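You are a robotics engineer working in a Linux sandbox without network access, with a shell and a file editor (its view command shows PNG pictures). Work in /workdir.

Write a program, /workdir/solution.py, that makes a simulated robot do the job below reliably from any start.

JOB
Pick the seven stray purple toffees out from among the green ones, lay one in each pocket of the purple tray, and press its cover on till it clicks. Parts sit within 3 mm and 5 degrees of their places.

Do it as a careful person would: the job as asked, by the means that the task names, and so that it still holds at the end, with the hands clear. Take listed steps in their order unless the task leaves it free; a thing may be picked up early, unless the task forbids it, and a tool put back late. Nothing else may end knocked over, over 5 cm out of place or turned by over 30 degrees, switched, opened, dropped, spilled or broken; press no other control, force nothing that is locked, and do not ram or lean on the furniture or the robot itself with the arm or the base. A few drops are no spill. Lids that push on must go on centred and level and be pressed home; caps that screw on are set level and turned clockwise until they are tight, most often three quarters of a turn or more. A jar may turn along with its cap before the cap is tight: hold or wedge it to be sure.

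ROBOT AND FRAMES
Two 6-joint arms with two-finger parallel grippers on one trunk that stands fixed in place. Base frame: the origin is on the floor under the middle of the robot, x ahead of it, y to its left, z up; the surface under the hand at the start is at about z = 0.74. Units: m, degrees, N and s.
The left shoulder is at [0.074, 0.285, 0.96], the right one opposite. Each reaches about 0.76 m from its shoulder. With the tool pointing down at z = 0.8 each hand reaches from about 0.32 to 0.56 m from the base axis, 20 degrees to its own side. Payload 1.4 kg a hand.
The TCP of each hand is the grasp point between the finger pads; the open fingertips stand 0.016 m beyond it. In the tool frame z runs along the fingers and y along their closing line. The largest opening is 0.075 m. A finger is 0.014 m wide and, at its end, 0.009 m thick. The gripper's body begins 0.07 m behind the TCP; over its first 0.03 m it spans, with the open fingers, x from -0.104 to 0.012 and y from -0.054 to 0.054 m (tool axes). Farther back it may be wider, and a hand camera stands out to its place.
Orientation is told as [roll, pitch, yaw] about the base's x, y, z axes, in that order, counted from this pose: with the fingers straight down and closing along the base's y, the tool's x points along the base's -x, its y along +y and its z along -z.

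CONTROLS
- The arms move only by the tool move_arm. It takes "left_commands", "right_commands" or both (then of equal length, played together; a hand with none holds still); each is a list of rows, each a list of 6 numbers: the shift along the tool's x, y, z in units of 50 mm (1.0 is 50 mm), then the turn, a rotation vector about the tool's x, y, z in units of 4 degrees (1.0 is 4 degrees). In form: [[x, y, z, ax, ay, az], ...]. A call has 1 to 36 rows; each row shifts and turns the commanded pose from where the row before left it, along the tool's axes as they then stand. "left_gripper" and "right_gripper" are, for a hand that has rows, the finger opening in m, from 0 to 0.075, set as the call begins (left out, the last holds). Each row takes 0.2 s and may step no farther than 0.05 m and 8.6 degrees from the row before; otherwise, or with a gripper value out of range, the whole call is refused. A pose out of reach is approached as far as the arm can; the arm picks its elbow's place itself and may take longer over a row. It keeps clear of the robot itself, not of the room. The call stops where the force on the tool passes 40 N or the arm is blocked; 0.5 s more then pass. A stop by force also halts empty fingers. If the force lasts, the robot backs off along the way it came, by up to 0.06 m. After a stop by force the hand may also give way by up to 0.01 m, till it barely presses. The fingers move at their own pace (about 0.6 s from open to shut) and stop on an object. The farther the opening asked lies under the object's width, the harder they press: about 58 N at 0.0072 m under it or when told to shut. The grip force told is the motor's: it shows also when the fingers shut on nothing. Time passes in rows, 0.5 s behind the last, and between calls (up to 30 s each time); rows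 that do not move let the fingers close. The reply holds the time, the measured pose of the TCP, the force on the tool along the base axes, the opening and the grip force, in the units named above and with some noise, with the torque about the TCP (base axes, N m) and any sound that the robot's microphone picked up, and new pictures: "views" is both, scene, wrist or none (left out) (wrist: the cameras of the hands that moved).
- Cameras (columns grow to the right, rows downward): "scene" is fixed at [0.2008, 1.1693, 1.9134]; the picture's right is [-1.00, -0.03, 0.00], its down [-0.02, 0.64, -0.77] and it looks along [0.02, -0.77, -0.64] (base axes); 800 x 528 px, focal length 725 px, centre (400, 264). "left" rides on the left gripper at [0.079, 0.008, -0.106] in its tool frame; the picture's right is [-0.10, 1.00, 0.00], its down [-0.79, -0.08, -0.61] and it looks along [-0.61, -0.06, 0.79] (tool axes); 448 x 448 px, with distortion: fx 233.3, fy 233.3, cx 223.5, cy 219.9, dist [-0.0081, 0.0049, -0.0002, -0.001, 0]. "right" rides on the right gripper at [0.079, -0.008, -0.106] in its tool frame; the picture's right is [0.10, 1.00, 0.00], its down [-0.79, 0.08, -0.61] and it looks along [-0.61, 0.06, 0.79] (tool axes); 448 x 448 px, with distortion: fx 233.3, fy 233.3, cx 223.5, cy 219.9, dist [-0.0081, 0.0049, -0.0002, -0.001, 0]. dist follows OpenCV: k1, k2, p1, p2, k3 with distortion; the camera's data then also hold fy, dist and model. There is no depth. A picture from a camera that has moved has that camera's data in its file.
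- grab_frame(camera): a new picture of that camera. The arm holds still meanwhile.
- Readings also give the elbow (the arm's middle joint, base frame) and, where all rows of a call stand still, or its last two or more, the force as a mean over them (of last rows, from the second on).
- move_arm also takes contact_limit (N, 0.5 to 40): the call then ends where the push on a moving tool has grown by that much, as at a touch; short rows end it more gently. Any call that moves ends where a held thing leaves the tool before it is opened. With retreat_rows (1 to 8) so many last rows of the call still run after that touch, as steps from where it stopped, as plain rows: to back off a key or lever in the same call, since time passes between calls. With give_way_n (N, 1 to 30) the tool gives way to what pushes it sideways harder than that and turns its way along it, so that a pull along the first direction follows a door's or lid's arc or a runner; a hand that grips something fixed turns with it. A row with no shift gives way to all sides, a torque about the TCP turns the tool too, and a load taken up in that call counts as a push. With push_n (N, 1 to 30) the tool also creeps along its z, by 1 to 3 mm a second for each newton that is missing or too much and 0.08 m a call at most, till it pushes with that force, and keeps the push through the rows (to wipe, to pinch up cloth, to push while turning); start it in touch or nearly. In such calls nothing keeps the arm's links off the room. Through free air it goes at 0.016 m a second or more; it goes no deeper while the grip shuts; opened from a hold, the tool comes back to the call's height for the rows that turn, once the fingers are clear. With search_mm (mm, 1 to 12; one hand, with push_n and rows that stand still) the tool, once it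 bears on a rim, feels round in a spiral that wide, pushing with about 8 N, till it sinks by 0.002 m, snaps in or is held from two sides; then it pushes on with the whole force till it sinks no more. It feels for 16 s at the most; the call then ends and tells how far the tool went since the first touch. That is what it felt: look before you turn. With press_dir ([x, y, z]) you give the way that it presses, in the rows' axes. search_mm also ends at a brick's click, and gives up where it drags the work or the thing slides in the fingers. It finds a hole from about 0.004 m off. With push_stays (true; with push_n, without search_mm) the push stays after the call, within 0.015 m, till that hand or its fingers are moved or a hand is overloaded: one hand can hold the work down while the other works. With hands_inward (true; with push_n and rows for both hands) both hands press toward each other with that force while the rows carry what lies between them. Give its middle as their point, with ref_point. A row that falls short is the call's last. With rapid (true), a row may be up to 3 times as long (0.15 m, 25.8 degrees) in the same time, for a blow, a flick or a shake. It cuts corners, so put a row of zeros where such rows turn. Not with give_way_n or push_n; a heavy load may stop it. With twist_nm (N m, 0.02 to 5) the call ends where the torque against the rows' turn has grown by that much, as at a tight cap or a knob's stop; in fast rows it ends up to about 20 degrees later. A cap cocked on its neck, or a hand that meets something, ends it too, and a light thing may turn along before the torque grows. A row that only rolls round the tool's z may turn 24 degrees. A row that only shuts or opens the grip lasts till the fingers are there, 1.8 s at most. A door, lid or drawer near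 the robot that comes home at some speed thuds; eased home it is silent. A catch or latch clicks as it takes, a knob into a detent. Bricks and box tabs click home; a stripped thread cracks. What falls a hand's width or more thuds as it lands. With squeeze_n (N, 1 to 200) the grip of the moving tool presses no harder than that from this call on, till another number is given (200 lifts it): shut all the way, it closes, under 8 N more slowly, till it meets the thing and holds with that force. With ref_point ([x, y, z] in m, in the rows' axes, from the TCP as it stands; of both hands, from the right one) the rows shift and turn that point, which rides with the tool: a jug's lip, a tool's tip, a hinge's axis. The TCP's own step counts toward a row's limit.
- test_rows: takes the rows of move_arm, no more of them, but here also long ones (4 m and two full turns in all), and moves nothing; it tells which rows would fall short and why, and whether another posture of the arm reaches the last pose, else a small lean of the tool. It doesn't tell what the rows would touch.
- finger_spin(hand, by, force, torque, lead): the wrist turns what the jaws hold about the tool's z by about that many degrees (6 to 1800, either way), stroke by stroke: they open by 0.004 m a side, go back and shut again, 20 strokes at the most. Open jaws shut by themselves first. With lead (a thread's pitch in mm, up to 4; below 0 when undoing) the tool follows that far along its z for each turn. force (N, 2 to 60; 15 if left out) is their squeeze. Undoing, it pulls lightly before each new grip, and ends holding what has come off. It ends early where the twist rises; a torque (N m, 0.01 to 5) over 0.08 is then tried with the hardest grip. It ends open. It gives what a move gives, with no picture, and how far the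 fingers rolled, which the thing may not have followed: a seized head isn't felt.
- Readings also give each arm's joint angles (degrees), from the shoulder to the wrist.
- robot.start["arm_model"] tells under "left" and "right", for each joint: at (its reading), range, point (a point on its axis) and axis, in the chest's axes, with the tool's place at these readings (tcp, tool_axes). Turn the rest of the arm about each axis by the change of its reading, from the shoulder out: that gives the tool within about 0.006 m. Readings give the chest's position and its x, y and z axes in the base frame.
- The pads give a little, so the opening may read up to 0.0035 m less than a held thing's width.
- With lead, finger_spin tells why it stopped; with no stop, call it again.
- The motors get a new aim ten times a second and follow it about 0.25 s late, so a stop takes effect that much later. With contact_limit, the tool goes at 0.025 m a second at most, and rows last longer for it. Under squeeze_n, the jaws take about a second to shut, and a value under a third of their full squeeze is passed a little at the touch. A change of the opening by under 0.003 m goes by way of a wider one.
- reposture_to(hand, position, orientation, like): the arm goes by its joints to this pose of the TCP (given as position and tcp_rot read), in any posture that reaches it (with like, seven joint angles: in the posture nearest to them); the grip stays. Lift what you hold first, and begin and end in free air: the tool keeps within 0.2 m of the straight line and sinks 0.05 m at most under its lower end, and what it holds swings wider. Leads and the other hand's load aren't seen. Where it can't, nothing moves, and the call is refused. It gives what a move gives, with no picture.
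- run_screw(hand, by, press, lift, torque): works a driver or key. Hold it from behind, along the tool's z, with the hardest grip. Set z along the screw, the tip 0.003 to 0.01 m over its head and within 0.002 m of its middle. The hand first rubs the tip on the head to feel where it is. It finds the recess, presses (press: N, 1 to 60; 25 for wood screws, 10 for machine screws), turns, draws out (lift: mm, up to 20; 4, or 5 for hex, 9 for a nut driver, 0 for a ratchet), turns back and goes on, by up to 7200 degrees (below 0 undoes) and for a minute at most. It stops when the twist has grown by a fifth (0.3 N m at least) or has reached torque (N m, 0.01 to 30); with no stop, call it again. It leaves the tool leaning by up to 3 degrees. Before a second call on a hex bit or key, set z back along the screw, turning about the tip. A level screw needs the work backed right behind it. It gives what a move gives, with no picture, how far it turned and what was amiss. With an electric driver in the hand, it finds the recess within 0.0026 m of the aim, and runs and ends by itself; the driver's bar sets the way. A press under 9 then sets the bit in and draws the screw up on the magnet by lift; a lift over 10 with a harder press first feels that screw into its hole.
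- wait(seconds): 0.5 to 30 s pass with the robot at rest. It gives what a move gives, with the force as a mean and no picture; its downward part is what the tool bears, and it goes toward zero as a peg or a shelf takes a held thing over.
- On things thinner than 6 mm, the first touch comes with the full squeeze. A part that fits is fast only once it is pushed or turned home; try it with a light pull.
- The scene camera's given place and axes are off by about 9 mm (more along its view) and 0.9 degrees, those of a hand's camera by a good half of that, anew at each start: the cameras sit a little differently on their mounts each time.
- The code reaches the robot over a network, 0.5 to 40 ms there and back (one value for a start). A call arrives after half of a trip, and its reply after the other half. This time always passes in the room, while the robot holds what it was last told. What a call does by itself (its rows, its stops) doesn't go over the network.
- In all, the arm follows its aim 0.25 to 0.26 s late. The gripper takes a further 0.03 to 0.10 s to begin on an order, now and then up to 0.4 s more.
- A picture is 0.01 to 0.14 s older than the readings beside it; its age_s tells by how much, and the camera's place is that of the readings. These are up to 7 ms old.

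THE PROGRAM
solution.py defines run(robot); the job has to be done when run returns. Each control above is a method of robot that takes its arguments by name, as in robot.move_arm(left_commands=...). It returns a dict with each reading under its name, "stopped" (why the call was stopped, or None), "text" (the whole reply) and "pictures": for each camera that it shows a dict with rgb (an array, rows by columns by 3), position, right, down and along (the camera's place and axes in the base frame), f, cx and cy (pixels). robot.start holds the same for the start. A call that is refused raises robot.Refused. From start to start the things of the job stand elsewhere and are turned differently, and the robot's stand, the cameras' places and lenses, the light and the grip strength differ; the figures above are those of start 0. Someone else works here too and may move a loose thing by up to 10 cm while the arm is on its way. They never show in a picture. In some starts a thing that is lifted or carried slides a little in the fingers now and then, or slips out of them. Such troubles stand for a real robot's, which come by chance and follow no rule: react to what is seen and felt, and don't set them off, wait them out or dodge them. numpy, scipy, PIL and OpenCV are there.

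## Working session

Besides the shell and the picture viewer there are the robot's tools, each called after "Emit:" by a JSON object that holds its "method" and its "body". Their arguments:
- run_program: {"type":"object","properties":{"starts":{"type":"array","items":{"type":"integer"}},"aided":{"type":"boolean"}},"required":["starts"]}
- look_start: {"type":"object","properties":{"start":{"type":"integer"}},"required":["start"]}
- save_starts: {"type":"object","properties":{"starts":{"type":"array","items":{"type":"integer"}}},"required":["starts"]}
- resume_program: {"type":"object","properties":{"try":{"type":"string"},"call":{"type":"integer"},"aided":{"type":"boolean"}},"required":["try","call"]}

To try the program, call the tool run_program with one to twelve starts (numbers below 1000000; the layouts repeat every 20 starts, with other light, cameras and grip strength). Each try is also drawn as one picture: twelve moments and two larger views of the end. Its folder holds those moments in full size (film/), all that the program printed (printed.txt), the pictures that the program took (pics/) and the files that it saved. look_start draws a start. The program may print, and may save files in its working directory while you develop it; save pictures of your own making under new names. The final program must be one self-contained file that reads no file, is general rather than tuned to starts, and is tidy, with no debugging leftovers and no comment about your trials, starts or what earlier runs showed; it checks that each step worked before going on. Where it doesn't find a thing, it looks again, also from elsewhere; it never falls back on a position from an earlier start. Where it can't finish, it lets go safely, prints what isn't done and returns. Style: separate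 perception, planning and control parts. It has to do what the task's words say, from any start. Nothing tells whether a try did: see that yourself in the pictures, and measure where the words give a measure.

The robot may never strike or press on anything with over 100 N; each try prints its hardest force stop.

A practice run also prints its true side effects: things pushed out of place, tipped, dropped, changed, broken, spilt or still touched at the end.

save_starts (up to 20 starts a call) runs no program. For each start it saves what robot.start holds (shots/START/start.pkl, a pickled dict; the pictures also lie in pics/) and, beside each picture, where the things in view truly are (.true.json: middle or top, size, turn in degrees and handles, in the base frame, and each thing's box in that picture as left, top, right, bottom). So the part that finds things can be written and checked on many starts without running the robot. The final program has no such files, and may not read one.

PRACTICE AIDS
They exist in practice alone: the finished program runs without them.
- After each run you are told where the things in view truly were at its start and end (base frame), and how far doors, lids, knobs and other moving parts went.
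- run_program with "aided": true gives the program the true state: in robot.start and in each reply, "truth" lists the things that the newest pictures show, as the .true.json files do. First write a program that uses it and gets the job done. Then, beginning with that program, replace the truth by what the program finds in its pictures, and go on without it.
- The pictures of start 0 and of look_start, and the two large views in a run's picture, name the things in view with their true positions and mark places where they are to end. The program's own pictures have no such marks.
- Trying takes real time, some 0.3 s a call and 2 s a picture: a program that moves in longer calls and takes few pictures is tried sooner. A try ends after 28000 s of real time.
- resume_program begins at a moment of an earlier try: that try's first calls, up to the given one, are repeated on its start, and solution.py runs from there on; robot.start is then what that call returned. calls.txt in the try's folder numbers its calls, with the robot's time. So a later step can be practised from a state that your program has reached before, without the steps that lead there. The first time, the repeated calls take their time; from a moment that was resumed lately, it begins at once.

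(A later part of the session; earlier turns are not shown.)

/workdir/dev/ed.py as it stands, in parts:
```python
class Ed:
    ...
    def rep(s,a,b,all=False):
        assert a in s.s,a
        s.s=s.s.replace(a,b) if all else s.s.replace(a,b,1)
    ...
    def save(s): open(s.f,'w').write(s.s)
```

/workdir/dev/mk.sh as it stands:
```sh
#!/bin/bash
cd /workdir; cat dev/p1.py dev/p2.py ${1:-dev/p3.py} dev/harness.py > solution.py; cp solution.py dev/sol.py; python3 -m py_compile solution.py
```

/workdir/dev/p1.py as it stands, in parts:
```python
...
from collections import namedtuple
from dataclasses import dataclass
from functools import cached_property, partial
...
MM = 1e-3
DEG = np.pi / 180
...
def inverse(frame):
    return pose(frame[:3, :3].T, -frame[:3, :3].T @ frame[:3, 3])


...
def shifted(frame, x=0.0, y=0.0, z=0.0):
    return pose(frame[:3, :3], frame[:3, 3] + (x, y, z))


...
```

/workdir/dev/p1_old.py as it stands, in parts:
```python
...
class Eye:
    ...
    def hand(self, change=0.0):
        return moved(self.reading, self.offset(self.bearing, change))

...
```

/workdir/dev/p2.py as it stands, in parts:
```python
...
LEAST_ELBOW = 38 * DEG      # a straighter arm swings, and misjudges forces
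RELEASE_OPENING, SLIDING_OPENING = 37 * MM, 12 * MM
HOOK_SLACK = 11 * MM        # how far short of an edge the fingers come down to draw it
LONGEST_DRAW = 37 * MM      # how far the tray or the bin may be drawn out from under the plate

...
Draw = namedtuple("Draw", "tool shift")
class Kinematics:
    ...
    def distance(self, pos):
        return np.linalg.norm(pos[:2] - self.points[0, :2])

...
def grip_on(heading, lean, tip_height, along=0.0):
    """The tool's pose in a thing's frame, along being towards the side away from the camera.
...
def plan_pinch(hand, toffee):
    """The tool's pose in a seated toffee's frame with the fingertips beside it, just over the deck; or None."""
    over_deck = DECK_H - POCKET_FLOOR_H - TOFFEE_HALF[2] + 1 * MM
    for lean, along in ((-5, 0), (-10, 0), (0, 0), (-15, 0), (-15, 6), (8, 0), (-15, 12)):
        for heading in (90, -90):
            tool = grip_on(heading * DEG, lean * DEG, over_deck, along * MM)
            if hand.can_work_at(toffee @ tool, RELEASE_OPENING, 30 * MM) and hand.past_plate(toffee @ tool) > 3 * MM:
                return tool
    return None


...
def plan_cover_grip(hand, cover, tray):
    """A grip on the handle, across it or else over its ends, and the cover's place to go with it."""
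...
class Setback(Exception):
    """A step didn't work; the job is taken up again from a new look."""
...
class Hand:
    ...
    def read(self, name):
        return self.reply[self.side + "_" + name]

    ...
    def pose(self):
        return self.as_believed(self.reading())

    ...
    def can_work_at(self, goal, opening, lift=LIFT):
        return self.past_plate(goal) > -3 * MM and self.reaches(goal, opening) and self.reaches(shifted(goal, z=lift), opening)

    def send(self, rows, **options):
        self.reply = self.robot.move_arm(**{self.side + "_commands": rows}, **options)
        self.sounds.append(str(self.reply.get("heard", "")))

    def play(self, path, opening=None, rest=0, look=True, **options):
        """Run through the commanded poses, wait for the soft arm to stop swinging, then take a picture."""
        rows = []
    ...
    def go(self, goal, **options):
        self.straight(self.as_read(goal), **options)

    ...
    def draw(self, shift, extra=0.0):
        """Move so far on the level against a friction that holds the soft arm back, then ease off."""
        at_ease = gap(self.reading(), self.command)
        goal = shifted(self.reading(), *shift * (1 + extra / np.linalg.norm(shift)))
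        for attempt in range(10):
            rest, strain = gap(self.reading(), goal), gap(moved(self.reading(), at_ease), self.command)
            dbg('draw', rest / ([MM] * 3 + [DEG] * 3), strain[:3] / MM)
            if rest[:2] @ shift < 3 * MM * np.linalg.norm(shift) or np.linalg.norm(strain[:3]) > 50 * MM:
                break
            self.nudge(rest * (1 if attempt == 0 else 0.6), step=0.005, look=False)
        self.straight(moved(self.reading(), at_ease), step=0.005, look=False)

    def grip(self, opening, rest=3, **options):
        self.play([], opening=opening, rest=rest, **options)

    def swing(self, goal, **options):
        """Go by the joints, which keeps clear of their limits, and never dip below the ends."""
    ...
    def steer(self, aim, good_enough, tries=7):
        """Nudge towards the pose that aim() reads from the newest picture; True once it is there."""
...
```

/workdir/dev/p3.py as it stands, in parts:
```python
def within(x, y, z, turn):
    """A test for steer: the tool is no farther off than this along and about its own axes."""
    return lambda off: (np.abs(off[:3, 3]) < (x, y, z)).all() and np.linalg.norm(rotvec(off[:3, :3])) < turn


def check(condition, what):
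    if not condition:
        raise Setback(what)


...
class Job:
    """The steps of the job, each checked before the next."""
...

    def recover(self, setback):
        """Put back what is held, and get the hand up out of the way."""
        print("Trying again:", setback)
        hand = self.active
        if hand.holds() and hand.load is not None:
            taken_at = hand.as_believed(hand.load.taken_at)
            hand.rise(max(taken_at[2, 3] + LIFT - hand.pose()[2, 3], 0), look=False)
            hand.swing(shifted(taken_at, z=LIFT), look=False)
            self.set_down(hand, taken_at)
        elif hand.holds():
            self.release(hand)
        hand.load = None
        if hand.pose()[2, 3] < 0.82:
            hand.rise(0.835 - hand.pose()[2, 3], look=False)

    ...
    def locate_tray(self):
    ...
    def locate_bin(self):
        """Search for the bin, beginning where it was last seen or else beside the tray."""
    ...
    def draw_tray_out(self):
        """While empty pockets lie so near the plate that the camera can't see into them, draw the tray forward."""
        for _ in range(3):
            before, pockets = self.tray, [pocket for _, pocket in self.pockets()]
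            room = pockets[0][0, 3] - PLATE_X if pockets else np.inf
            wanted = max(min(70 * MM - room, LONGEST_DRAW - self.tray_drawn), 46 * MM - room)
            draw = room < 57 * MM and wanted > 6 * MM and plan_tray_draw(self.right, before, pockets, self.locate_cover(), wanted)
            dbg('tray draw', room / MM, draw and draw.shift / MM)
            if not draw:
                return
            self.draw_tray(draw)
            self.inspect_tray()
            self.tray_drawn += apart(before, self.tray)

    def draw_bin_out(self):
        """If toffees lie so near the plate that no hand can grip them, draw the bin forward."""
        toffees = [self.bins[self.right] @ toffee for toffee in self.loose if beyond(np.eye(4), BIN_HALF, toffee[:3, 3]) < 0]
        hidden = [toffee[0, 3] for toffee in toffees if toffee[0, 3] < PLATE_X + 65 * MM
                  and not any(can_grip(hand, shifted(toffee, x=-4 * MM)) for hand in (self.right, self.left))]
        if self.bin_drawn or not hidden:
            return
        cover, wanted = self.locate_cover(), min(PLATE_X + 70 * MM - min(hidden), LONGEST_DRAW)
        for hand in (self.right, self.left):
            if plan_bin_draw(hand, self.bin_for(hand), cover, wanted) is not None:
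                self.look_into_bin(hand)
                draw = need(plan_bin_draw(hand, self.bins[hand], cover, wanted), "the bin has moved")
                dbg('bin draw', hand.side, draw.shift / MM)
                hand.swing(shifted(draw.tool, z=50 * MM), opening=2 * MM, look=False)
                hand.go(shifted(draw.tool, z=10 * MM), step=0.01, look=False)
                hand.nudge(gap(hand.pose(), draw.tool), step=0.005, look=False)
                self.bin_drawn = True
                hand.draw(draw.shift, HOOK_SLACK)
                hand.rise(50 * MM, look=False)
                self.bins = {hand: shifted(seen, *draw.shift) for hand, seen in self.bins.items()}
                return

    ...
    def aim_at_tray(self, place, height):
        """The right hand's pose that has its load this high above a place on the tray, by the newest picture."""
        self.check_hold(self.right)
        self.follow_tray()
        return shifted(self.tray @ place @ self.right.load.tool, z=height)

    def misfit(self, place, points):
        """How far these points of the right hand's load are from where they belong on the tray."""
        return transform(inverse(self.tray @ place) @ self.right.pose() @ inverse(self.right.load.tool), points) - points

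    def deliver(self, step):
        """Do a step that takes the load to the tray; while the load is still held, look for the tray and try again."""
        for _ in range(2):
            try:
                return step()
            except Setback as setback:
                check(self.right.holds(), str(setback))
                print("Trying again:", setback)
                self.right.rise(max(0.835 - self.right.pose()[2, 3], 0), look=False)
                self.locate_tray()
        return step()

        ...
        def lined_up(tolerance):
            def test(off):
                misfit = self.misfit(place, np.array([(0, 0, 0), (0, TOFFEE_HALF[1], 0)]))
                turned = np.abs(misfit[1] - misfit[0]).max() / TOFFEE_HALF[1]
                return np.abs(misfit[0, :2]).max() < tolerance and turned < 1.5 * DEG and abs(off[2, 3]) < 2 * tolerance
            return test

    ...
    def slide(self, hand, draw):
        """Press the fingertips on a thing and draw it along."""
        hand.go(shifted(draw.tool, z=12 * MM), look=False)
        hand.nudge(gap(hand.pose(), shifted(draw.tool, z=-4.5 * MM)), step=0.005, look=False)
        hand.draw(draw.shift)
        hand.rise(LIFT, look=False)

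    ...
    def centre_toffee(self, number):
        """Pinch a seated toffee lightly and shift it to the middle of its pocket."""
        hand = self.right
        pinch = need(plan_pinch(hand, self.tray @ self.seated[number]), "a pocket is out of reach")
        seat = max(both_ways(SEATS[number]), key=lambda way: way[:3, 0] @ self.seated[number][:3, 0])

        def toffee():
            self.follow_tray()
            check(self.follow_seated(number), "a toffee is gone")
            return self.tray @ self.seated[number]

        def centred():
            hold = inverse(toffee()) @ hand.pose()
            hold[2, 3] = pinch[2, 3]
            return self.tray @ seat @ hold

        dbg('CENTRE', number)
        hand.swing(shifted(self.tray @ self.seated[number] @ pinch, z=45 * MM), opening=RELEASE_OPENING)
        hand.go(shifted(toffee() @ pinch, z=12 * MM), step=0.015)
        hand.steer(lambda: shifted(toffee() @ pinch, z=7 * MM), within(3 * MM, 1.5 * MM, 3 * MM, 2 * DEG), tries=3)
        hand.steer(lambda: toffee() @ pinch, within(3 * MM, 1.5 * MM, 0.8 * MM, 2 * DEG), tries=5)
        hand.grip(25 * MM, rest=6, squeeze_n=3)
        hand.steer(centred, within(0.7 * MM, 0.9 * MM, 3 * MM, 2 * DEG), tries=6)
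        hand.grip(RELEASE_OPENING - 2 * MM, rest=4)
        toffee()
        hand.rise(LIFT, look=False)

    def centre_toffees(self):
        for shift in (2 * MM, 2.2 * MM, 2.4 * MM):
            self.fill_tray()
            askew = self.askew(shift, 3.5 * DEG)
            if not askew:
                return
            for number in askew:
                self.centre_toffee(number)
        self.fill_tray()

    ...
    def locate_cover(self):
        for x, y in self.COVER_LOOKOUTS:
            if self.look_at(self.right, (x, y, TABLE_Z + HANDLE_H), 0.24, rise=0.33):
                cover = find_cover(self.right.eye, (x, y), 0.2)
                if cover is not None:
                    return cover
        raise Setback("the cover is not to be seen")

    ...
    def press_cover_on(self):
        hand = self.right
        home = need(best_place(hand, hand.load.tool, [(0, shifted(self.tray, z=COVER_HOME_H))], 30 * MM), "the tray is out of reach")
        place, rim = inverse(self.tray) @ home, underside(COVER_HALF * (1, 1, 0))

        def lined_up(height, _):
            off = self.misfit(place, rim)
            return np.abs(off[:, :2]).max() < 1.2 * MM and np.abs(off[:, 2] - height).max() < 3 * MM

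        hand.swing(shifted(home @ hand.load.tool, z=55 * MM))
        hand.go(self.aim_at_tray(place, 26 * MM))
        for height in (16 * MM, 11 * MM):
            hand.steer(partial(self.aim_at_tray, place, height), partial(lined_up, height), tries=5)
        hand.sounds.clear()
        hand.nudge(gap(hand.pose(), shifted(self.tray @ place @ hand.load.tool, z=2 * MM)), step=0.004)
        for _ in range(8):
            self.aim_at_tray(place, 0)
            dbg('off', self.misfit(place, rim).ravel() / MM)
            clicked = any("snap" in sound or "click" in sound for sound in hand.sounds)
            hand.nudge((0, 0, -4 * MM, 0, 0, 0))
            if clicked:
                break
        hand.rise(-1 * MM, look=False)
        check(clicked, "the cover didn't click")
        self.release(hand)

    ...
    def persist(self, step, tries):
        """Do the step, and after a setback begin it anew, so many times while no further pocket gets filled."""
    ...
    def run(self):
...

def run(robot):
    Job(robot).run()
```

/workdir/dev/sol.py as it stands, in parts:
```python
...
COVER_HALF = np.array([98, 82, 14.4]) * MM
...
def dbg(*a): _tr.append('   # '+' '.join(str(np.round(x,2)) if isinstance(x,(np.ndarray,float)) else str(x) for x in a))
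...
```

```bash
cd /workdir; sed -n 420,800p dev/p1.py
```

```text
        tilt_out, tilt_round, height = self.error + change
        return np.r_[0, 0, height, rotation([0, 0, bearing]) @ (tilt_out, tilt_round, 0)]

    def camera(self, change=0.0):
        return moved(self.reading, self.offset(self.bearing, change)) @ self.mount

    def look_up(self, image, points):
        return sample(image, self.view.project(transform(inverse(self.camera()), points)))

    def seen_at_height(self, frame, z):
        """The flat pose at height z that lies on the same line of sight."""
        camera = self.camera()[:3, 3]
        ray = frame[:3, 3] - camera
        return flat_pose(*(camera + ray * (z - camera[2]) / ray[2]), yaw_of(frame))

    def from_above(self, image, centre, reach, z, cell):
        """A square map of the image laid on the plane at height z, with each cell's place."""
        span = np.arange(-round(reach / cell), round(reach / cell) + 1) * cell
        places = np.dstack(np.meshgrid(centre[0] + span, centre[1] + span))
        return self.look_up(image, with_z(places, z)).astype(np.float32), places

    def doubt(self):
        """Grows from 0 to 1 with the way that the hand has come since its error was learnt."""
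        if self.levelled_at is None:
            return 3.0
        way = gap(self.levelled_at, self.reading)
        return min(1.0, np.linalg.norm(way[:3]) / 0.06 + np.linalg.norm(way[3:]) / (20 * DEG))

    def level(self, things, believable, doubt):
        """Fit things (match, pose) that lie flat, and the hand's error with them; None if it isn't believable."""
        tilt, slack = (0.15 + doubt) * DEG, (2 + 8 * min(doubt, 1)) * MM
        spreads = np.r_[tilt, tilt, slack / 2, np.tile([slack, slack, slack / 0.15], len(things))]

        def placed(x):
            return [moved(frame, np.r_[dx, dy, 0, 0, 0, turn])
                    for (_, frame), (dx, dy, turn) in zip(things, x[3:].reshape(-1, 3))]

        def seen(x):
            to_camera = inverse(self.camera(x[:3]))
            return [to_camera @ frame for frame in placed(x)]

        def errors(x):
            return np.concatenate([m.errors(self.view, frame) for m, frame in zip(matches, seen(x))])

        x = np.zeros(len(spreads))
        for radius in WIDE if doubt > 0.4 else NARROW:
            matches = [match(self.view, frame, radius) for (match, _), frame in zip(things, seen(x))]
            x = robust_fit(errors, spreads, radius / 5, x)
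        fit = Fit(seen(x)[0], matches[0].hits(self.view, seen(x)[0]))
        dbg('level', things[0][0].__name__, len(things), placed(x)[0][:3, 3] / MM, yaw_of(placed(x)[0]) / DEG, fit.hits.sum(), len(fit.hits), (self.error + x[:3]) / [DEG, DEG, MM], believable(self.view, fit))
        if not believable(self.view, fit):
            return None
        self.error, self.levelled_at = self.error + x[:3], self.reading
        return placed(x)[0]

    def fit(self, match, frame, spreads, radii):
        """Fit one thing in all six ways; spreads are along and about its own axes."""
        start = inverse(self.camera()) @ frame
        x = np.zeros(6)
        for radius in radii:
            matches = match(self.view, start @ small_move(x), radius)
            x = robust_fit(lambda x: matches.errors(self.view, start @ small_move(x)), spreads, radius / 5, x)
        return Fit(frame @ small_move(x), matches.hits(self.view, start @ small_move(x)))

    def hits(self, match, frame, within):
        seen = inverse(self.camera()) @ frame
        return match(self.view, seen, within + 2).hits(self.view, seen, within)


def template_search(top, places, template, reach, yaws):
    """Best score and yaw at every cell for a template given as a function of its own x and y."""
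    cell = places[0, 1, 0] - places[0, 0, 0]
    span = np.arange(-round(reach / cell), round(reach / cell) + 1) * cell
    x, y = np.meshgrid(span, span)
    scores = []
    for yaw in yaws:
        kernel = template(x * np.cos(yaw) + y * np.sin(yaw), y * np.cos(yaw) - x * np.sin(yaw))
        kernel = (kernel / kernel[kernel > 0].sum()).astype(np.float32)
        scores.append(cv2.filter2D(np.nan_to_num(top), -1, kernel, borderType=cv2.BORDER_CONSTANT))
    return np.max(scores, axis=0), np.asarray(yaws)[np.argmax(scores, axis=0)]


def peaks(score, yaw, places, z, least, room):
    """Poses at the best scores, no two within room (half sizes) of each other."""
    found = []
    while score.max() > least and len(found) < 12:
        best = np.unravel_index(score.argmax(), score.shape)
        found.append(flat_pose(*places[best], z, yaw[best]))
        local = transform(inverse(found[-1]), with_z(places, z))
        score = np.where((np.abs(local[..., :2]) < room).all(2), 0, score)
    return found


def tray_template(x, y):
    plastic = (np.abs(x) < TRAY_HALF[0]) & (np.abs(y) < TRAY_HALF[1])
    weight = np.where(plastic, 1.0, -1.0 * ((np.abs(x) < TRAY_HALF[0] + 0.02) & (np.abs(y) < TRAY_HALF[1] + 0.02)))
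    for px, py in POCKETS:
        weight[(np.abs(x - px) < POCKET_HALF[0]) & (np.abs(y - py) < POCKET_HALF[1])] = -0.7
    return weight


def toffee_template(x, y):
    x, y = np.abs(x) / MM, np.abs(y) / MM
    return np.select([(x < 15) & (y < 18), (x < 15) & (y < 29), (x < 21) & (y < 35)], [0.15, 1.0, -0.6], 0.0)


def handle_template(x, y):
    x, y = np.abs(x) / MM, np.abs(y) / MM
    return np.select([(x < 8) & (y < 25), (x < 18) & (y < 40), (x < 30) & (y < 52)], [1.0, 0.0, -0.3], 0.0)


def plastic_colour(view):
    return np.clip(view.purple / 0.3, 0, 1) * np.clip((view.soft[..., 2] - 0.35) / 0.25, 0, 1)


def crimp_colour(view):
    return np.clip((view.purple - 0.08) / 0.17, 0, 1) * np.clip((0.6 - view.soft[..., 2]) / 0.25, 0, 1)


def find_tray(eye, centre, reach):
    top, places = eye.from_above(plastic_colour(eye.view), centre, reach + 0.14, TABLE_Z + 0.012, 3 * MM)
    score, yaw = template_search(top, places, tray_template, 0.16, np.arange(0, 360, 4) * DEG)
    for guess in peaks(score, yaw, places, TABLE_Z, 0.25, TRAY_HALF)[:1]:
        return follow_tray(eye, guess)
    return None


def follow_tray(eye, tray, close=False):
    """The tray's pose near where it was, or None. Close up, only a part of it has to show."""
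    if close and eye.doubt() > 0.4:
        span = np.arange(-15, 16, 3) * MM
        tray = max((shifted(tray, x, y) for x, y in product(span, span)), key=lambda guess: eye.hits(match_tray, guess, 3).sum())
    if close:
        return eye.level([(match_tray, tray)], part_of_tray_shows, eye.doubt())
    return eye.level([(match_tray, tray)], whole_tray_shows, max(eye.doubt(), 1))


def search_bin(eye, guess, reach, turn, step, expected):
    """The pose on a grid round the guess at which the bin's outlines best divide tinted from clear."""
    span = np.linspace(-reach, reach, 2 * round(reach / step) + 1)
    shifts = np.array(list(product(span, span, (0,)))) @ guess[:3, :3].T
    outlines = bin_outlines(transform(inverse(guess), eye.camera()[:3, 3] - shifts))
    pairs = (outlines + np.array([-0.6, 0.6])[:, None, None, None] * step * OFF_THE_WALL)[:, :, ::2]
    surprise = np.minimum(np.linalg.norm(guess[:3, 3] + shifts - expected[:3, 3], axis=1) / (15 * MM), 4)
    found = []
    for yaw in np.linspace(-turn, turn, 2 * round(turn * 0.2 / step) + 1):
        turned = guess @ flat_pose(0, 0, 0, yaw)
        inside, outside = eye.look_up(eye.view.wall, transform(turned, pairs) + shifts[:, None])
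        score = np.nansum(inside - outside, axis=1) - surprise
        found.append((score.max(), shifted(turned, *shifts[score.argmax()])))
    dbg('bin score', max(f[0] for f in found))
    return max(found, key=lambda scored: scored[0])[1]


def some_wall_shows(view, fit):
    return fit.hits.sum() >= 18


def three_walls_show(view, fit):
    hits = fit.hits.reshape(2, -1).sum(0)
    return hits.sum() >= 36 and sum(hits[BIN_BORDER_OUT @ out > 0.5].sum() >= 6 for out in SIDES) >= 3


def find_bin(eye, expected, reach, turn, believable=some_wall_shows):
    """The bin's pose near the expected one, or None. The eye is levelled on it and on the toffees that lie in it."""
    guess = expected
    for step, test in ((10 * MM, lambda view, fit: fit.hits.any()), (4 * MM, believable)):
        guess = search_bin(eye, guess, reach, turn, step, expected)
        things = [(match_bin, guess)]
        for toffee, hits in (fit_toffee(eye, likely) for likely in likely_toffees(eye, guess[:3, 3], 0.19)):
            if hits.mean() > 0.55 and toffee[2, 3] < LYING_Z + 2.5 * step and beyond(guess, BIN_HALF, toffee[:3, 3]) < 0:
                things.append((match_toffee, eye.seen_at_height(toffee, LYING_Z)))
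        guess, reach, turn = eye.level(things, test, max(eye.doubt(), 1)), 56 * MM, 2.4 * DEG
        if guess is None:
            break
    return guess


def fit_toffee(eye, guess):
    return eye.fit(match_toffee, flattened(guess), np.array([10 * MM, 10 * MM, 6 * MM, 0.7 * DEG, 0.7 * DEG, 8 * DEG]), WIDE)


def likely_toffees(eye, centre, reach, z=LYING_Z):
    """Rough poses of what looks like a purple toffee within reach of centre."""
    top, places = eye.from_above(crimp_colour(eye.view), centre, reach + 0.04, z, 2 * MM)
    score, yaw = template_search(top, places, toffee_template, 0.042, np.arange(0, 180, 6) * DEG)
    score[np.linalg.norm(places - centre[:2], axis=2) > reach] = 0
    return peaks(score, yaw, places, z, 0.45, (0.027, 0.05))


def recognise_toffee(eye, wrapper, guess):
    """A toffee's pose near the guess by its crimps or, where they are partly hidden, by its print; or None."""
    fit = fit_toffee(eye, guess)
    by_print = None if fit.hits.mean() > 0.7 else wrapper.find(eye, flattened(guess))
    dbg('toffee', fit.pose[:3, 3] / MM, yaw_of(fit.pose) / DEG, fit.hits.mean(), None if by_print is None else np.r_[by_print[:3, 3] / MM, yaw_of(by_print) / DEG])
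    return fit.pose if by_print is None and fit.hits.mean() > 0.55 else by_print


def find_toffees(eye, wrapper, centre, reach, z=LYING_Z):
    found = [recognise_toffee(eye, wrapper, guess) for guess in likely_toffees(eye, centre, reach, z)]
    return [toffee for toffee in found if toffee is not None]


def follow_toffee(eye, wrapper, toffee):
    """The toffee's pose near where it was, or None."""
    for guess in [toffee] + likely_toffees(eye, toffee[:3, 3], 15 * MM, toffee[2, 3]):
        found = recognise_toffee(eye, wrapper, guess)
        if found is not None:
            return max(both_ways(found), key=lambda way: way[:3, 0] @ toffee[:3, 0])
    return None


def toffee_top():
    x, y = np.meshgrid(np.arange(-11, 12.0), np.arange(-17, 18.0))
    return np.dstack([x, y, 8 * np.sqrt((1 - (x / 18) ** 2) * (1 - (y / 23) ** 2))]) * MM


TOFFEE_TOP = toffee_top()


def wrapper_print(eye, toffee):
    """The print on a toffee's top, freed of the lighting, as a unit vector."""
    pixels = eye.view.project(transform(inverse(eye.camera()) @ toffee, TOFFEE_TOP)).astype(np.float32)
    shade = np.log(cv2.remap(eye.view.soft, pixels, None, cv2.INTER_LINEAR) + 0.03)
    hue = shade - shade.mean(2, keepdims=True)
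    parts = hue - hue.mean((0, 1)), shade - cv2.GaussianBlur(shade, (0, 0), 3)
    return np.concatenate([part.ravel() / (np.linalg.norm(part) + 1e-6) for part in parts]) / np.sqrt(2)


def climb(score, starts, steps):
    """The best of the starts, improved by ever smaller steps."""
    best = np.array(max(starts, key=score), float)
    for share in (1, 1, 0.5, 0.5, 0.25):
        best = max(best + share * np.array(steps) * list(product((0, -1, 1), repeat=len(best))), key=score)
    return best


class Wrapper:
    """The print that all the toffees bear, as the mean of clear views of it."""

    def __init__(self):
        self.sum = np.zeros(2 * TOFFEE_TOP.size)

    def learn(self, eye, toffee):
        if eye.hits(match_toffee, toffee, 1.2).mean() > 0.8:
            self.sum += max((wrapper_print(eye, way) for way in both_ways(toffee)), key=self.sum.dot)

    def find(self, eye, guess):
        """The pose, near the guess and at its height, of a toffee that shows the print; or None."""
        def lying(x, y, turn):
            return guess @ flat_pose(x * MM, y * MM, 0, turn * DEG)

        def likeness(offset):
            return max(wrapper_print(eye, way) @ self.sum for way in both_ways(lying(*offset))) / np.linalg.norm(self.sum)

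        if not self.sum.any():
            return None
        best = climb(likeness, product(np.arange(-6, 7, 1.5), np.arange(-12, 13, 1.5), (0,)), (1, 1, 3))
        dbg('print', best, likeness(best))
        return lying(*best) if likeness(best) > 0.62 else None


def measure_held_toffee(eye, toffee):
    """The pose of a toffee that has just been lifted, and that may not have lain flat."""
    spreads = np.array([0.5 * MM, 4 * MM, 4 * MM, 10 * DEG, 2 * DEG, 1 * DEG])
    fit = max((eye.fit(match_toffee, toffee @ pose(rotation([swivel * DEG, 0, 0])), spreads, WIDE) for swivel in (0, -12, 12)),
              key=lambda fit: fit.hits.sum())
    dbg('measured', eye.hits(match_toffee, toffee, 1.2).mean(), fit.hits.mean(), gap(np.eye(4), inverse(toffee) @ fit.pose) / ([MM] * 3 + [DEG] * 3))
    return fit.pose if fit.hits.mean() > max(0.65, eye.hits(match_toffee, toffee, 1.2).mean() + 0.2) else toffee


def follow_held_toffee(eye, toffee, first_print):
    """The pose of a toffee in the fingers, which may have slid or swivelled in them; None if it is lost."""
    def slid(along, up, swivel):
        return toffee @ small_move(np.array([0, along * MM, up * MM, swivel * DEG, 0, 0]))

    def likeness(slide):
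        return wrapper_print(eye, slid(*slide)) @ first_print

    as_before = likeness((0, 0, 0))
    dbg('held', as_before, likeness((-1, 0, 0)), likeness((1, 0, 0)))
    if as_before > max(0.7, likeness((-1, 0, 0)), likeness((1, 0, 0))):
        return toffee
    best = climb(likeness, product(np.arange(-21, 22, 1.5), (0, -6, -12), range(-45, 46, 15)), (1, 1.5, 5))
    dbg('slipped', best, likeness(best))
    if likeness(best) < max(0.6, as_before + 0.03):
        return toffee if as_before > 0.6 else None
    fit = eye.fit(match_toffee, slid(*best), np.array([0.3 * MM, 2 * MM, 2 * MM, 5 * DEG, 0.3 * DEG, 0.3 * DEG]), NARROW)
    both_ends = min(fit.hits[TOFFEE_EDGE_OUT[:, 1] == end].mean() for end in (-1, 1)) >= 0.6
    dbg('refit', gap(np.eye(4), inverse(toffee) @ fit.pose) / ([MM] * 3 + [DEG] * 3), fit.hits.mean(), both_ends)
    return fit.pose if both_ends else slid(*best)


def follow_seated_toffee(eye, wrapper, toffee):
    """The pose of a toffee that lies in a pocket, near where it was, by its print or else by its crimps; or None."""
    by_print = wrapper.find(eye, toffee)
    if by_print is not None:
        return by_print
    fit = eye.fit(match_toffee, toffee, np.array([2 * MM, 4 * MM, 0.1 * MM, 0.1 * DEG, 0.1 * DEG, 3 * DEG]), WIDE)
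    return flattened(fit.pose) if fit.hits.mean() > 0.55 else None


def is_bare(eye, pocket):
    floor = transform(pocket, np.array(list(product((-9, 0, 9), range(-22, 23, 4), (-8,)))) * MM)
    return np.mean((eye.look_up(eye.view.green, floor) > 0.45) & (eye.look_up(eye.view.purple, floor) < 0.1)) > 0.95


def fit_cover(eye, guess, radii=WIDE):
    return eye.fit(match_cover, guess, np.array([8 * MM, 8 * MM, 5 * MM, 2 * DEG, 2 * DEG, 5 * DEG]), radii)


def follow_cover(eye, cover):
    """The cover's pose near where it was, or None."""
    cover = eye.fit(match_handle, cover, np.array([10 * MM, 10 * MM, 2 * MM, 0.3 * DEG, 0.3 * DEG, 6 * DEG]), WIDE).pose
    fit = fit_cover(eye, cover)
    dbg('cover', fit.pose[:3, 3] / MM, rotvec(fit.pose[:3, :3] @ flattened(fit.pose)[:3, :3].T)[:2] / DEG, yaw_of(fit.pose) / DEG, fit.hits.mean())
    return fit.pose if fit.hits.mean() > 0.45 else None


def follow_held_cover(eye, cover):
    """The pose of the cover in the fingers, which may have slid or swivelled in them; None if it is lost."""
    hits = eye.hits(match_cover, cover, 1.2).mean()
    starts = [cover @ pose(pos=(0, 0, HANDLE_H)) @ small_move(np.array([0, 0, -drop * MM, swivel * DEG, 0, 0]))
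              @ pose(pos=(0, 0, -HANDLE_H)) for drop, swivel in product((0, 6), (0, -6, 6))]
    best = max((fit_cover(eye, start) for start in starts[:1 if hits > 0.6 else None]), key=lambda fit: fit.hits.sum())
    dbg('cover held', hits, gap(np.eye(4), inverse(cover) @ best.pose) / ([MM] * 3 + [DEG] * 3), best.hits.mean())
    if best.hits.mean() < hits + 0.12:
        return cover if hits > 0.3 else None
    return best.pose if best.hits.mean() > 0.4 else None


def find_cover(eye, centre, reach):
    top, places = eye.from_above(plastic_colour(eye.view), centre, reach + 0.06, TABLE_Z + HANDLE_H, 2 * MM)
    score, yaw = template_search(top, places, handle_template, 0.06, np.arange(0, 180, 6) * DEG)
    for guess in peaks(score, yaw, places, TABLE_Z, 0.5, (0.03, 0.04))[:4]:
        cover = follow_cover(eye, guess)
        if cover is not None:
            return cover
    return None


class Surroundings:
    """What is in the fingers' way round a place: toffees, whatever can't be seen, the bin's walls and the tray."""

    CELL, TOFFEE_TOP_Z = 1 * MM, LYING_Z + TOFFEE_HALF[2] + 1 * MM

    def __init__(self, eye, bin_pose, tray, centre, reach, toffee=None):
        blue, places = eye.from_above(eye.view.soft[..., 2], centre, reach, LYING_Z, self.CELL)
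        taken = ~(blue > 0.6 * np.nanpercentile(blue, 70))
        if toffee is not None:
            camera = eye.camera()[:3, 3]
            at_its_height = camera + (with_z(places, LYING_Z) - camera) * (toffee[2, 3] - camera[2]) / (LYING_Z - camera[2])
            taken &= beyond(toffee, TOFFEE_HALF[:2], at_its_height) > 2.5 * MM
        taken = cv2.morphologyEx(taken.astype(np.uint8), cv2.MORPH_OPEN, np.ones((3, 3), np.uint8))
        taken = cv2.morphologyEx(taken, cv2.MORPH_CLOSE, np.ones((5, 5), np.uint8))
        self.distance = self.CELL * (cv2.distanceTransform(1 - taken, cv2.DIST_L2, 3)
                                     - cv2.distanceTransform(taken, cv2.DIST_L2, 3))
        self.corner, self.bin, self.tray, self.toffee = places[0, 0], bin_pose, tray, toffee
        self.in_bin = beyond(bin_pose, BIN_HALF, centre) < 0
        dbg_map(self, blue, taken)

    def from_toffees(self, points):
        level = np.nan_to_num(sample(self.distance, (points[..., :2] - self.corner) / self.CELL), nan=-0.02)
        up = (points[..., 2] - self.TOFFEE_TOP_Z) / TOFFEE_HALF[2] + 1
        rounding = TOFFEE_HALF[0] * (1 - np.sqrt(1 - np.clip(up, 0, 1) ** 2))
        return np.maximum(level + rounding, points[..., 2] - self.TOFFEE_TOP_Z).min(-1)

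    def from_walls(self, points):
        outside = beyond(self.bin, BIN_HALF, points)
        rim = TABLE_Z + np.interp(transform(inverse(self.bin), points)[..., 1], *BIN_RIM_PROFILE)
        wall = np.maximum(-outside - BIN_WALL if self.in_bin else outside, points[..., 2] - rim)
        tray = np.maximum(beyond(self.tray, TRAY_HALF, points), points[..., 2] - TABLE_Z - DECK_H)
        return np.minimum(wall, tray).min(-1)

    def clears_stand(self, points):
        left_of_bin = transform(inverse(self.bin), points)[:, 0] < -BIN_HALF[0] - 25 * MM
        return not np.any(left_of_bin & (points[:, 2] < STAND_Z))

    def room(self, points):
        """The least distance from the points to anything; negative inside it."""
        return np.minimum(self.from_toffees(points), self.from_walls(points))
```

```bash
cd /workdir; ls shots | head -30; f=$(ls shots/0/pics/*right*.true.json | head -1); head -c 900 $f; echo; cat dev/ed.py; grep -h 'CENTRE' runs/023_*/trace.txt | wc -l
```

```text
0
1
10
11
12
13
14
15
16
17
18
19
2
3
4
5
6
7
8
9
{"time_s": 0.0, "things": [{"name": "tasting tray", "centre": [0.266, -0.291, 0.747], "size": [0.202, 0.17, 0.014], "yaw": -78.0, "tilt": 0, "foot_top_z": [0.74, 0.754], "box": [171, -11, 369, 130]}, {"name": "purple toffee", "centre": [0.201, 0.111, 0.752], "size": [0.031, 0.06, 0.016], "yaw": -176.0, "tilt": 0, "foot_top_z": [0.744, 0.76]}, {"name": "purple toffee", "centre": [0.226, -0.034, 0.752], "size": [0.031, 0.06, 0.016], "yaw": 180.0, "tilt": 0, "foot_top_z": [0.744, 0.76]}, {"name": "purple toffee", "centre": [0.285, 0.169, 0.752], "size": [0.031, 0.06, 0.016], "yaw": 1.0, "tilt": 0, "foot_top_z": [0.744, 0.76]}, {"name": "purple toffee", "centre": [0.29, 0.069, 0.752], "size": [0.031, 0.06, 0.016], "yaw": 146.0, "tilt": 0, "foot_top_z":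 [0.744, 0.76]}, {"name": "purple toffee", "centre": [0.323, -0.065, 0.752], "size": [0.031, 0.06, 0.016], "yaw": -71.0, "tilt": 0, "foot_top_
class Ed:
    def __init__(s,f): s.f='/workdir/dev/'+f; s.s=open(s.f).read()
    def rep(s,a,b,all=False):
        assert a in s.s,a
        s.s=s.s.replace(a,b) if all else s.s.replace(a,b,1)
    def between(s,a,b,new):
        i=s.s.index(a);j=s.s.index(b,i) if b else len(s.s)
        s.s=s.s[:i]+new+s.s[j:]
    def before(s,a,new): s.rep(a,new+a)
    def save(s): open(s.f,'w').write(s.s)
29
```

```bash
cd /workdir; for r in runs/021_* runs/023_*; do echo -n "$r: "; grep '# off' $r/trace.txt | sed 's/.*\[//; s/\]//' | awk '{m=-9; mn=99; for(i=3;i<=12;i+=3){if($i>m)m=$i; if($i<mn)mn=$i}; x=0; for(i=1;i<=12;i++) if(i%3!=0){a=$i<0?-$i:$i; if(a>x)x=a}; printf "(%.1f..%.1f|%.1f) ", mn, m, x}'; echo; done
```

```text
runs/021_start1: (4.1..6.1|0.5) (0.2..3.1|1.2) (-0.0..2.9|1.4) (-0.2..2.7|1.6) (-0.4..2.7|1.7) (-0.5..2.8|1.5) (-1.8..1.3|1.3) 
runs/021_start10: (4.6..6.0|2.8) (2.9..3.7|2.3) (1.6..2.9|2.5) (-1.3..4.3|2.2) (-2.1..3.8|2.4) (-5.7..1.8|3.2) 
runs/021_start11: (3.6..4.6|2.7) (-0.5..1.2|2.8) (-0.5..1.1|2.7) (-0.7..1.0|3.0) (-1.0..1.1|3.5) (-1.9..-0.2|3.4) 
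runs/021_start13: (1.9..7.1|2.5) (-1.3..5.5|3.3) (-1.9..5.8|3.4) (-2.4..5.8|3.2) (-3.1..5.2|3.2) (-4.6..3.6|2.0) 
runs/021_start14: (2.1..4.5|2.5) (0.6..2.3|2.1) (-0.1..1.5|2.1) (-0.3..1.4|2.1) (-0.6..1.3|2.2) (-3.6..1.0|2.3) 
runs/021_start17: (3.0..6.2|1.3) (-0.5..2.0|1.8) (-1.1..1.3|2.2) (-1.4..0.0|2.4) (-2.6..0.9|1.9) 
runs/021_start19: (7.3..9.1|2.4) (5.5..9.5|1.6) (4.9..8.7|3.5) (-1.2..9.8|2.0) (-1.2..9.8|2.0) (-1.2..9.1|2.1) (-1.1..9.1|2.2) (-1.1..9.1|2.2) (3.4..5.6|1.3) (0.8..2.6|0.7) (1.1..2.9|0.6) (0.7..2.8|0.8) (0.3..2.2|0.7) (-2.2..0.5|1.9) 
runs/021_start2: (3.8..5.5|1.6) (0.1..1.2|2.0) (-0.7..0.5|2.0) (-1.2..-0.1|2.3) (-2.4..-1.2|1.6) 
runs/021_start23: 
runs/021_start25: (1.7..2.7|1.5) (1.1..1.7|1.3) (1.0..1.5|1.2) (0.3..0.8|1.3) (-2.3..1.7|1.9) 
runs/021_start28: (5.6..7.0|0.5) (1.4..3.2|2.0) (1.1..3.2|2.1) (0.9..3.0|1.9) (0.3..3.2|2.0) (-0.1..3.4|2.1) (-3.8..2.4|2.2) 
runs/021_start9: (2.7..5.0|1.5) (1.5..4.4|2.9) (1.2..4.0|3.1) (0.4..2.9|3.7) (0.0..4.5|3.2) (-1.0..4.8|3.1) (-2.9..1.9|1.4) 
runs/023_start12: (4.2..4.5|1.2) (1.6..2.1|1.8) (1.4..2.0|1.6) (1.1..2.1|0.6) (-0.2..1.0|1.3) (-0.9..1.1|2.0) (-2.7..-0.2|2.4) 
runs/023_start18: (1.8..3.1|0.7) (1.5..2.4|1.5) (0.5..1.5|1.0) (-0.5..2.0|1.1) (-0.9..2.1|1.0) (-3.0..2.5|1.4) 
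runs/023_start2: (2.6..4.3|1.6) (0.5..1.6|1.1) (-0.2..0.7|1.0) (-0.3..0.5|1.0) (-0.4..0.4|1.0) (-3.0..0.6|1.7) 
runs/023_start23: (2.8..4.4|1.5) (-1.7..0.3|2.2) (-2.4..-0.6|2.2) (-0.1..0.7|2.3) (-2.2..-0.7|2.8) 
runs/023_start24: (3.4..3.7|1.8) (0.7..1.7|1.8) (-0.2..0.9|1.7) (-0.8..0.8|1.6) (-1.7..1.7|1.9) (-3.1..0.8|2.0) 
runs/023_start26: (3.0..4.5|0.6) (1.8..3.1|0.7) (0.6..2.1|0.4) (0.4..1.6|1.6) (0.2..1.2|1.4) (-3.3..-0.0|2.2) 
runs/023_start27: (3.7..4.0|1.5) (1.6..2.2|2.2) (1.1..2.0|2.4) (1.0..1.8|2.5) (0.7..1.5|2.4) (-0.3..0.2|2.5) 
runs/023_start30: (2.9..4.6|2.2) (0.7..2.8|2.6) (-1.3..3.6|2.3) (-2.3..2.9|2.2) (-2.4..2.6|2.2) (-2.3..1.1|1.2) 
runs/023_start33: (2.9..3.8|1.6) (0.5..1.4|1.5) (-0.8..0.5|2.5) (-1.7..1.1|2.4) (-3.0..-0.0|2.8) 
runs/023_start35: (1.3..4.8|1.8) (-1.2..2.6|2.0) (-1.3..2.6|2.0) (-1.5..2.4|2.0) (-1.7..2.1|2.0) (-2.6..1.3|2.1) 
runs/023_start36: (3.8..5.3|1.3) (0.7..3.9|1.4) (0.1..4.0|2.2) (-0.6..3.5|0.7) (-1.9..2.7|1.8) (-2.7..1.0|2.3) 
runs/023_start37: (7.3..9.0|1.8) (5.2..8.2|1.3) (2.3..7.8|1.5) (-1.6..9.0|1.8) (-1.1..8.8|1.7) (-1.3..8.2|2.0) (-0.7..7.5|2.2) (-0.4..7.3|2.2) (3.9..4.3|1.2) (0.8..2.7|2.5) (0.0..3.4|2.8) (-0.7..3.2|2.6) (-3.1..1.4|2.1) (-2.8..0.7|0.6) 
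```

```bash
cd /workdir/dev; for p in p1 p2 p3; do cp $p.py ${p}_v6.py; done
cat > e_fin.py <<'EOF'
from ed import Ed
e=Ed('p2.py')
e.rep("RELEASE_OPENING, SLIDING_OPENING = 37 * MM, 12 * MM","RELEASE_OPENING, PINCH_OPENING, SLIDING_OPENING = 37 * MM, 35.5 * MM, 12 * MM")
e.rep("LONGEST_DRAW = 37 * MM      # how far the tray or the bin may be drawn out from under the plate",
      "LONGEST_TRAY_DRAW, LONGEST_BIN_DRAW = 32 * MM, 37 * MM      # how far they may be drawn out from under the plate")
e.rep("rest[:2] @ shift < 3 * MM * np.linalg.norm(shift)","rest[:2] @ shift < 3.5 * MM * np.linalg.norm(shift)")
e.rep("""        self.reply = self.robot.move_arm(**{self.side + "_commands": rows}, **options)
""","""        try:
            self.reply = self.robot.move_arm(**{self.side + "_commands": rows}, **options)
        except self.robot.Refused as refusal:
            raise Setback(f"a move was refused: {refusal}") from refusal
""")
e.rep("hand.can_work_at(toffee @ tool, RELEASE_OPENING, 30 * MM)","hand.can_work_at(toffee @ tool, PINCH_OPENING, 30 * MM)")
e.save()
e=Ed('p3.py')
e.rep("LONGEST_DRAW - self.tray_drawn","LONGEST_TRAY_DRAW - self.tray_drawn")
e.rep("min(hidden), LONGEST_DRAW)","min(hidden), LONGEST_BIN_DRAW)")
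e.rep("""z=45 * MM), opening=RELEASE_OPENING)
        hand.go(shifted(toffee() @ pinch, z=12 * MM), step=0.015)
        hand.steer(lambda: shifted(toffee() @ pinch, z=7 * MM), within(3 * MM, 1.5 * MM, 3 * MM, 2 * DEG), tries=3)
        hand.steer(lambda: toffee() @ pinch, within(3 * MM, 1.5 * MM, 0.8 * MM, 2 * DEG), tries=5)
""","""z=45 * MM), opening=PINCH_OPENING)
        hand.go(astride(14 * MM), step=0.015)
        hand.steer(lambda: astride(8 * MM), within(3 * MM, 1 * MM, 2 * MM, 2 * DEG), tries=5)
        hand.steer(lambda: astride(0), within(3 * MM, 1.5 * MM, 0.8 * MM, 2 * DEG), tries=5)
""")
e.rep("""        def centred():
            hold""","""        def astride(height):
            \"\"\"The fingers on both sides of the toffee, a little towards the pocket's middle to spare its neighbours.\"\"\"
            there = toffee()
            across = np.clip(-0.4 * (inverse(seat) @ self.seated[number])[0, 3], -1 * MM, 1 * MM)
            return shifted(there @ pose(pos=(across, 0, 0)) @ pinch, z=height)

        def centred():
            hold""")
e.rep("hand.grip(RELEASE_OPENING - 2 * MM, rest=4)","hand.grip(PINCH_OPENING - 0.5 * MM, rest=4)")
e.rep("for shift in (2 * MM, 2.2 * MM, 2.4 * MM):","for shift in np.array([1.8, 2, 2.2, 2.4, 2.6]) * MM:")
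e.rep("""        def lined_up(height, _):
            off = self.misfit(place, rim)
            return np.abs(off[:, :2]).max() < 1.2 * MM and np.abs(off[:, 2] - height).max() < 3 * MM
""","""        def lined_up(height, tolerance, _):
            off = self.misfit(place, rim)
            return np.abs(off[:, :2]).max() < tolerance and np.abs(off[:, 2] - height).max() < 3 * MM
""")
e.rep("""        for height in (16 * MM, 11 * MM):
            hand.steer(partial(self.aim_at_tray, place, height), partial(lined_up, height), tries=5)
""","""        for height, tolerance in np.array([(16, 1.2), (11, 1.2), (11, 1.6)]) * MM:
            hand.steer(partial(self.aim_at_tray, place, height), partial(lined_up, height, tolerance), tries=4)
""")
e.rep("""        for _ in range(8):
            self.aim_at_tray(place, 0)
            dbg('off', self.misfit(place, rim).ravel() / MM)
            clicked = any("snap" in sound or "click" in sound for sound in hand.sounds)
""","""        for push in range(9):
            self.aim_at_tray(place, 0)
            dbg('off', self.misfit(place, rim).ravel() / MM)
            clicked = any("snap" in sound or "click" in sound for sound in hand.sounds)
            check(clicked or push < 2 or self.misfit(place, rim)[:, 2].max() < 7 * MM, "the cover has caught on the tray's edge")
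""")
e.rep("""            except Setback as setback:
                self.recover(setback)
""","""            except Setback as setback:
                print("Trying again:", setback)
                with suppress(Setback):
                    self.recover()
""")
e.rep("""    def recover(self, setback):
        \"\"\"Put back what is held, and get the hand up out of the way.\"\"\"
        print("Trying again:", setback)
""","""    def recover(self):
        \"\"\"Put back what is held, and get the hand up out of the way.\"\"\"
""")
e.save()
e=Ed('p1.py')
e.rep("from dataclasses import","from contextlib import suppress\nfrom dataclasses import")
e.save()
EOF
python3 e_fin.py && ./mk.sh && echo ok; grep -n 'take_cover\|CENTRE' ../runs/023_start35/trace.txt | head; sed -n '996,1010p' ../runs/023_start35/trace.txt | cut -c1-160;  sed -n '864,880p' ../runs/023_start35/trace.txt | cut -c1-160
```

```text
ok
746:   # CENTRE 4
812:   # CENTRE 1
875:   # CENTRE 0
920:   # CENTRE 2
1006:   # CENTRE 3
1113:531 716.5 persist>take_cover>reach_cover>locate_cover>look_at>swing r [0.4958, -0.2951, 0.9093] [1.8, -9.1, -0.3] F[-1.4, -0.1, 0.2] w0.0048 g0.0  
1114:532 717.2 persist>take_cover>reach_cover>locate_cover>look_at>swing r [0.4958, -0.2951, 0.9093] [1.8, -9.1, -0.3] F[-1.7, -0.8, -0.4] w0.0048 g0.1  
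1116:534 722.5 persist>take_cover>swing r [0.5476, -0.2581, 0.8278] [-0.5, 7.7, 122.2] F[-1.6, -0.8, -0.8] w0.0338 g0.1  
1117:535 723.2 persist>take_cover>swing r [0.5476, -0.2581, 0.8278] [-0.5, 7.7, 122.2] F[-2.1, -0.2, 0.0] w0.0338 g0.0  
1120:537 725.2 persist>take_cover>steer>nudge r [0.5547, -0.2514, 0.8132] [2.6, 7.1, 123.3] F[-1.7, -1.3, -0.1] w0.0338 g0.2  
   # POCKETS [] [0, 1, 2, 3, 4, 5, 6] []
   # toffee [ 245.51 -279.75  764.24] 98.6 0.72 None
   # toffee [ 322.79 -292.56  761.13] 99.02 0.83 None
   # toffee [ 329.8  -334.95  759.32] 98.88 0.86 None
   # toffee [ 256.69 -319.41  782.17] 98.75 0.78 None
   # print [-1.75  0.5   3.75] 0.94
   # toffee [ 312.79 -246.68  757.13] 98.57 0.58 [ 313.8  -248.75  758.     99.75]
   # toffee [ 242.73 -241.61  775.1 ] 98.11 0.81 None
   # print [ 5.5  -2.75 -6.75] 0.85
   # toffee [ 262.26 -373.94  765.71] 99.75 0.64 [ 261.66 -373.01  758.     95.25]
   # CENTRE 3
493 663.6 persist>centre_toffees>centre_toffee>swing r [0.2623, -0.371, 0.8177] [2.4, 5.6, 5.7] F[1.8, 0.4, -0.4] w0.0368 g0.0  
494 664.3 persist>centre_toffees>centre_toffee>swing r [0.2623, -0.371, 0.8177] [2.4, 5.6, 5.7] F[0.9, -0.2, -0.8] w0.0368 g0.0  
   # level match_tray 1 [ 274.62 -288.66  740.  ] -81.21 137 370 [-0.11 -0.89 -2.11] True
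   # print [-0.5   1.5   9.75] 0.78
   # POCKETS [] [0, 1, 2, 3, 4, 5, 6] []
   # print [-1.   -0.25  1.5 ] 0.95
   # toffee [ 249.64 -282.54  775.92] 98.09 0.69 [ 246.75 -281.55  758.     97.5 ]
   # toffee [ 323.13 -294.05  761.52] 98.72 0.75 None
   # toffee [ 329.67 -335.96  761.55] 98.11 0.83 None
   # toffee [ 257.87 -325.97  760.15] 98.46 0.92 None
   # print [-0.5 -2.   3. ] 0.92
   # toffee [ 245.35 -243.83  780.4 ] 98.48 0.67 [ 242.44 -236.87  758.     99.  ]
   # print [0.25 0.25 3.75] 0.94
   # toffee [ 313.24 -252.41  774.42] 98.15 0.53 [ 314.12 -250.36  758.     99.75]
   # toffee [ 264.09 -366.98  763.42] 98.24 0.94 None
   # CENTRE 0
447 598.0 persist>centre_toffees>centre_toffee>swing r [0.2438, -0.2366, 0.817] [1.7, 6.8, 9.3] F[2.0, 0.9, -0.6] w0.0375 g0.0  
448 598.8 persist>centre_toffees>centre_toffee>swing r [0.2437, -0.2366, 0.817] [1.7, 6.8, 9.3] F[1.7, 0.1, -0.3] w0.0375 g0.0  
   # level match_tray 1 [ 290.78 -286.5   740.  ] -81.19 127 370 [-0.74 -0.66 -1.96] True
   # print [ 0.25  0.   -0.75] 0.94
   # OFFSET 0 [-1.76  1.28  0.  ]
```

```bash
cd /workdir/dev; python3 - <<'EOF'
from ed import Ed
e=Ed('p3.py')
e.rep("hand.grip(PINCH_OPENING - 0.5 * MM, rest=4)","hand.grip(PINCH_OPENING, rest=4)")
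e.save()
s=open('p3.py').read()
s=s[:s.index("def run(robot):\n    Job")]+'''def run(robot):
    job = Job(robot)
    hand = job.right
    job.locate_tray()
    job.locate_bin()
    for _ in range(4):
        cover = job.locate_cover()
        bearing = hand.arm.bearing(cover[:3, 3])
        print("cover", cover[:3, 3], hand.arm.distance(cover[:3, 3]), plan_cover_grip(hand, cover, job.tray) is not None)
        if plan_cover_grip(hand, cover, job.tray) is None:
            break
        inward = -np.array([np.cos(bearing), np.sin(bearing)])
        for lean in np.array([0, 10, 20, 30, 40]) * DEG:
            tool = pose(pos=cover[:3, 3] + (*inward * 65 * MM, 0)) @ grip_on(bearing, lean, 2 * COVER_HALF[2])
            if hand.can_work_at(shifted(tool, *-inward * 0.06), SLIDING_OPENING, 40 * MM):
                hand.swing(shifted(tool, z=40 * MM), opening=SLIDING_OPENING, look=False)
                job.slide(hand, Draw(tool, -inward * 0.06))
                break
        else:
            print("can't push farther")
            break
    print(job.persist(job.close_tray, 3))
'''
open('e30.py','w').write(s)
EOF
./mk.sh dev/e30.py && echo ok
```

```text
ok
```

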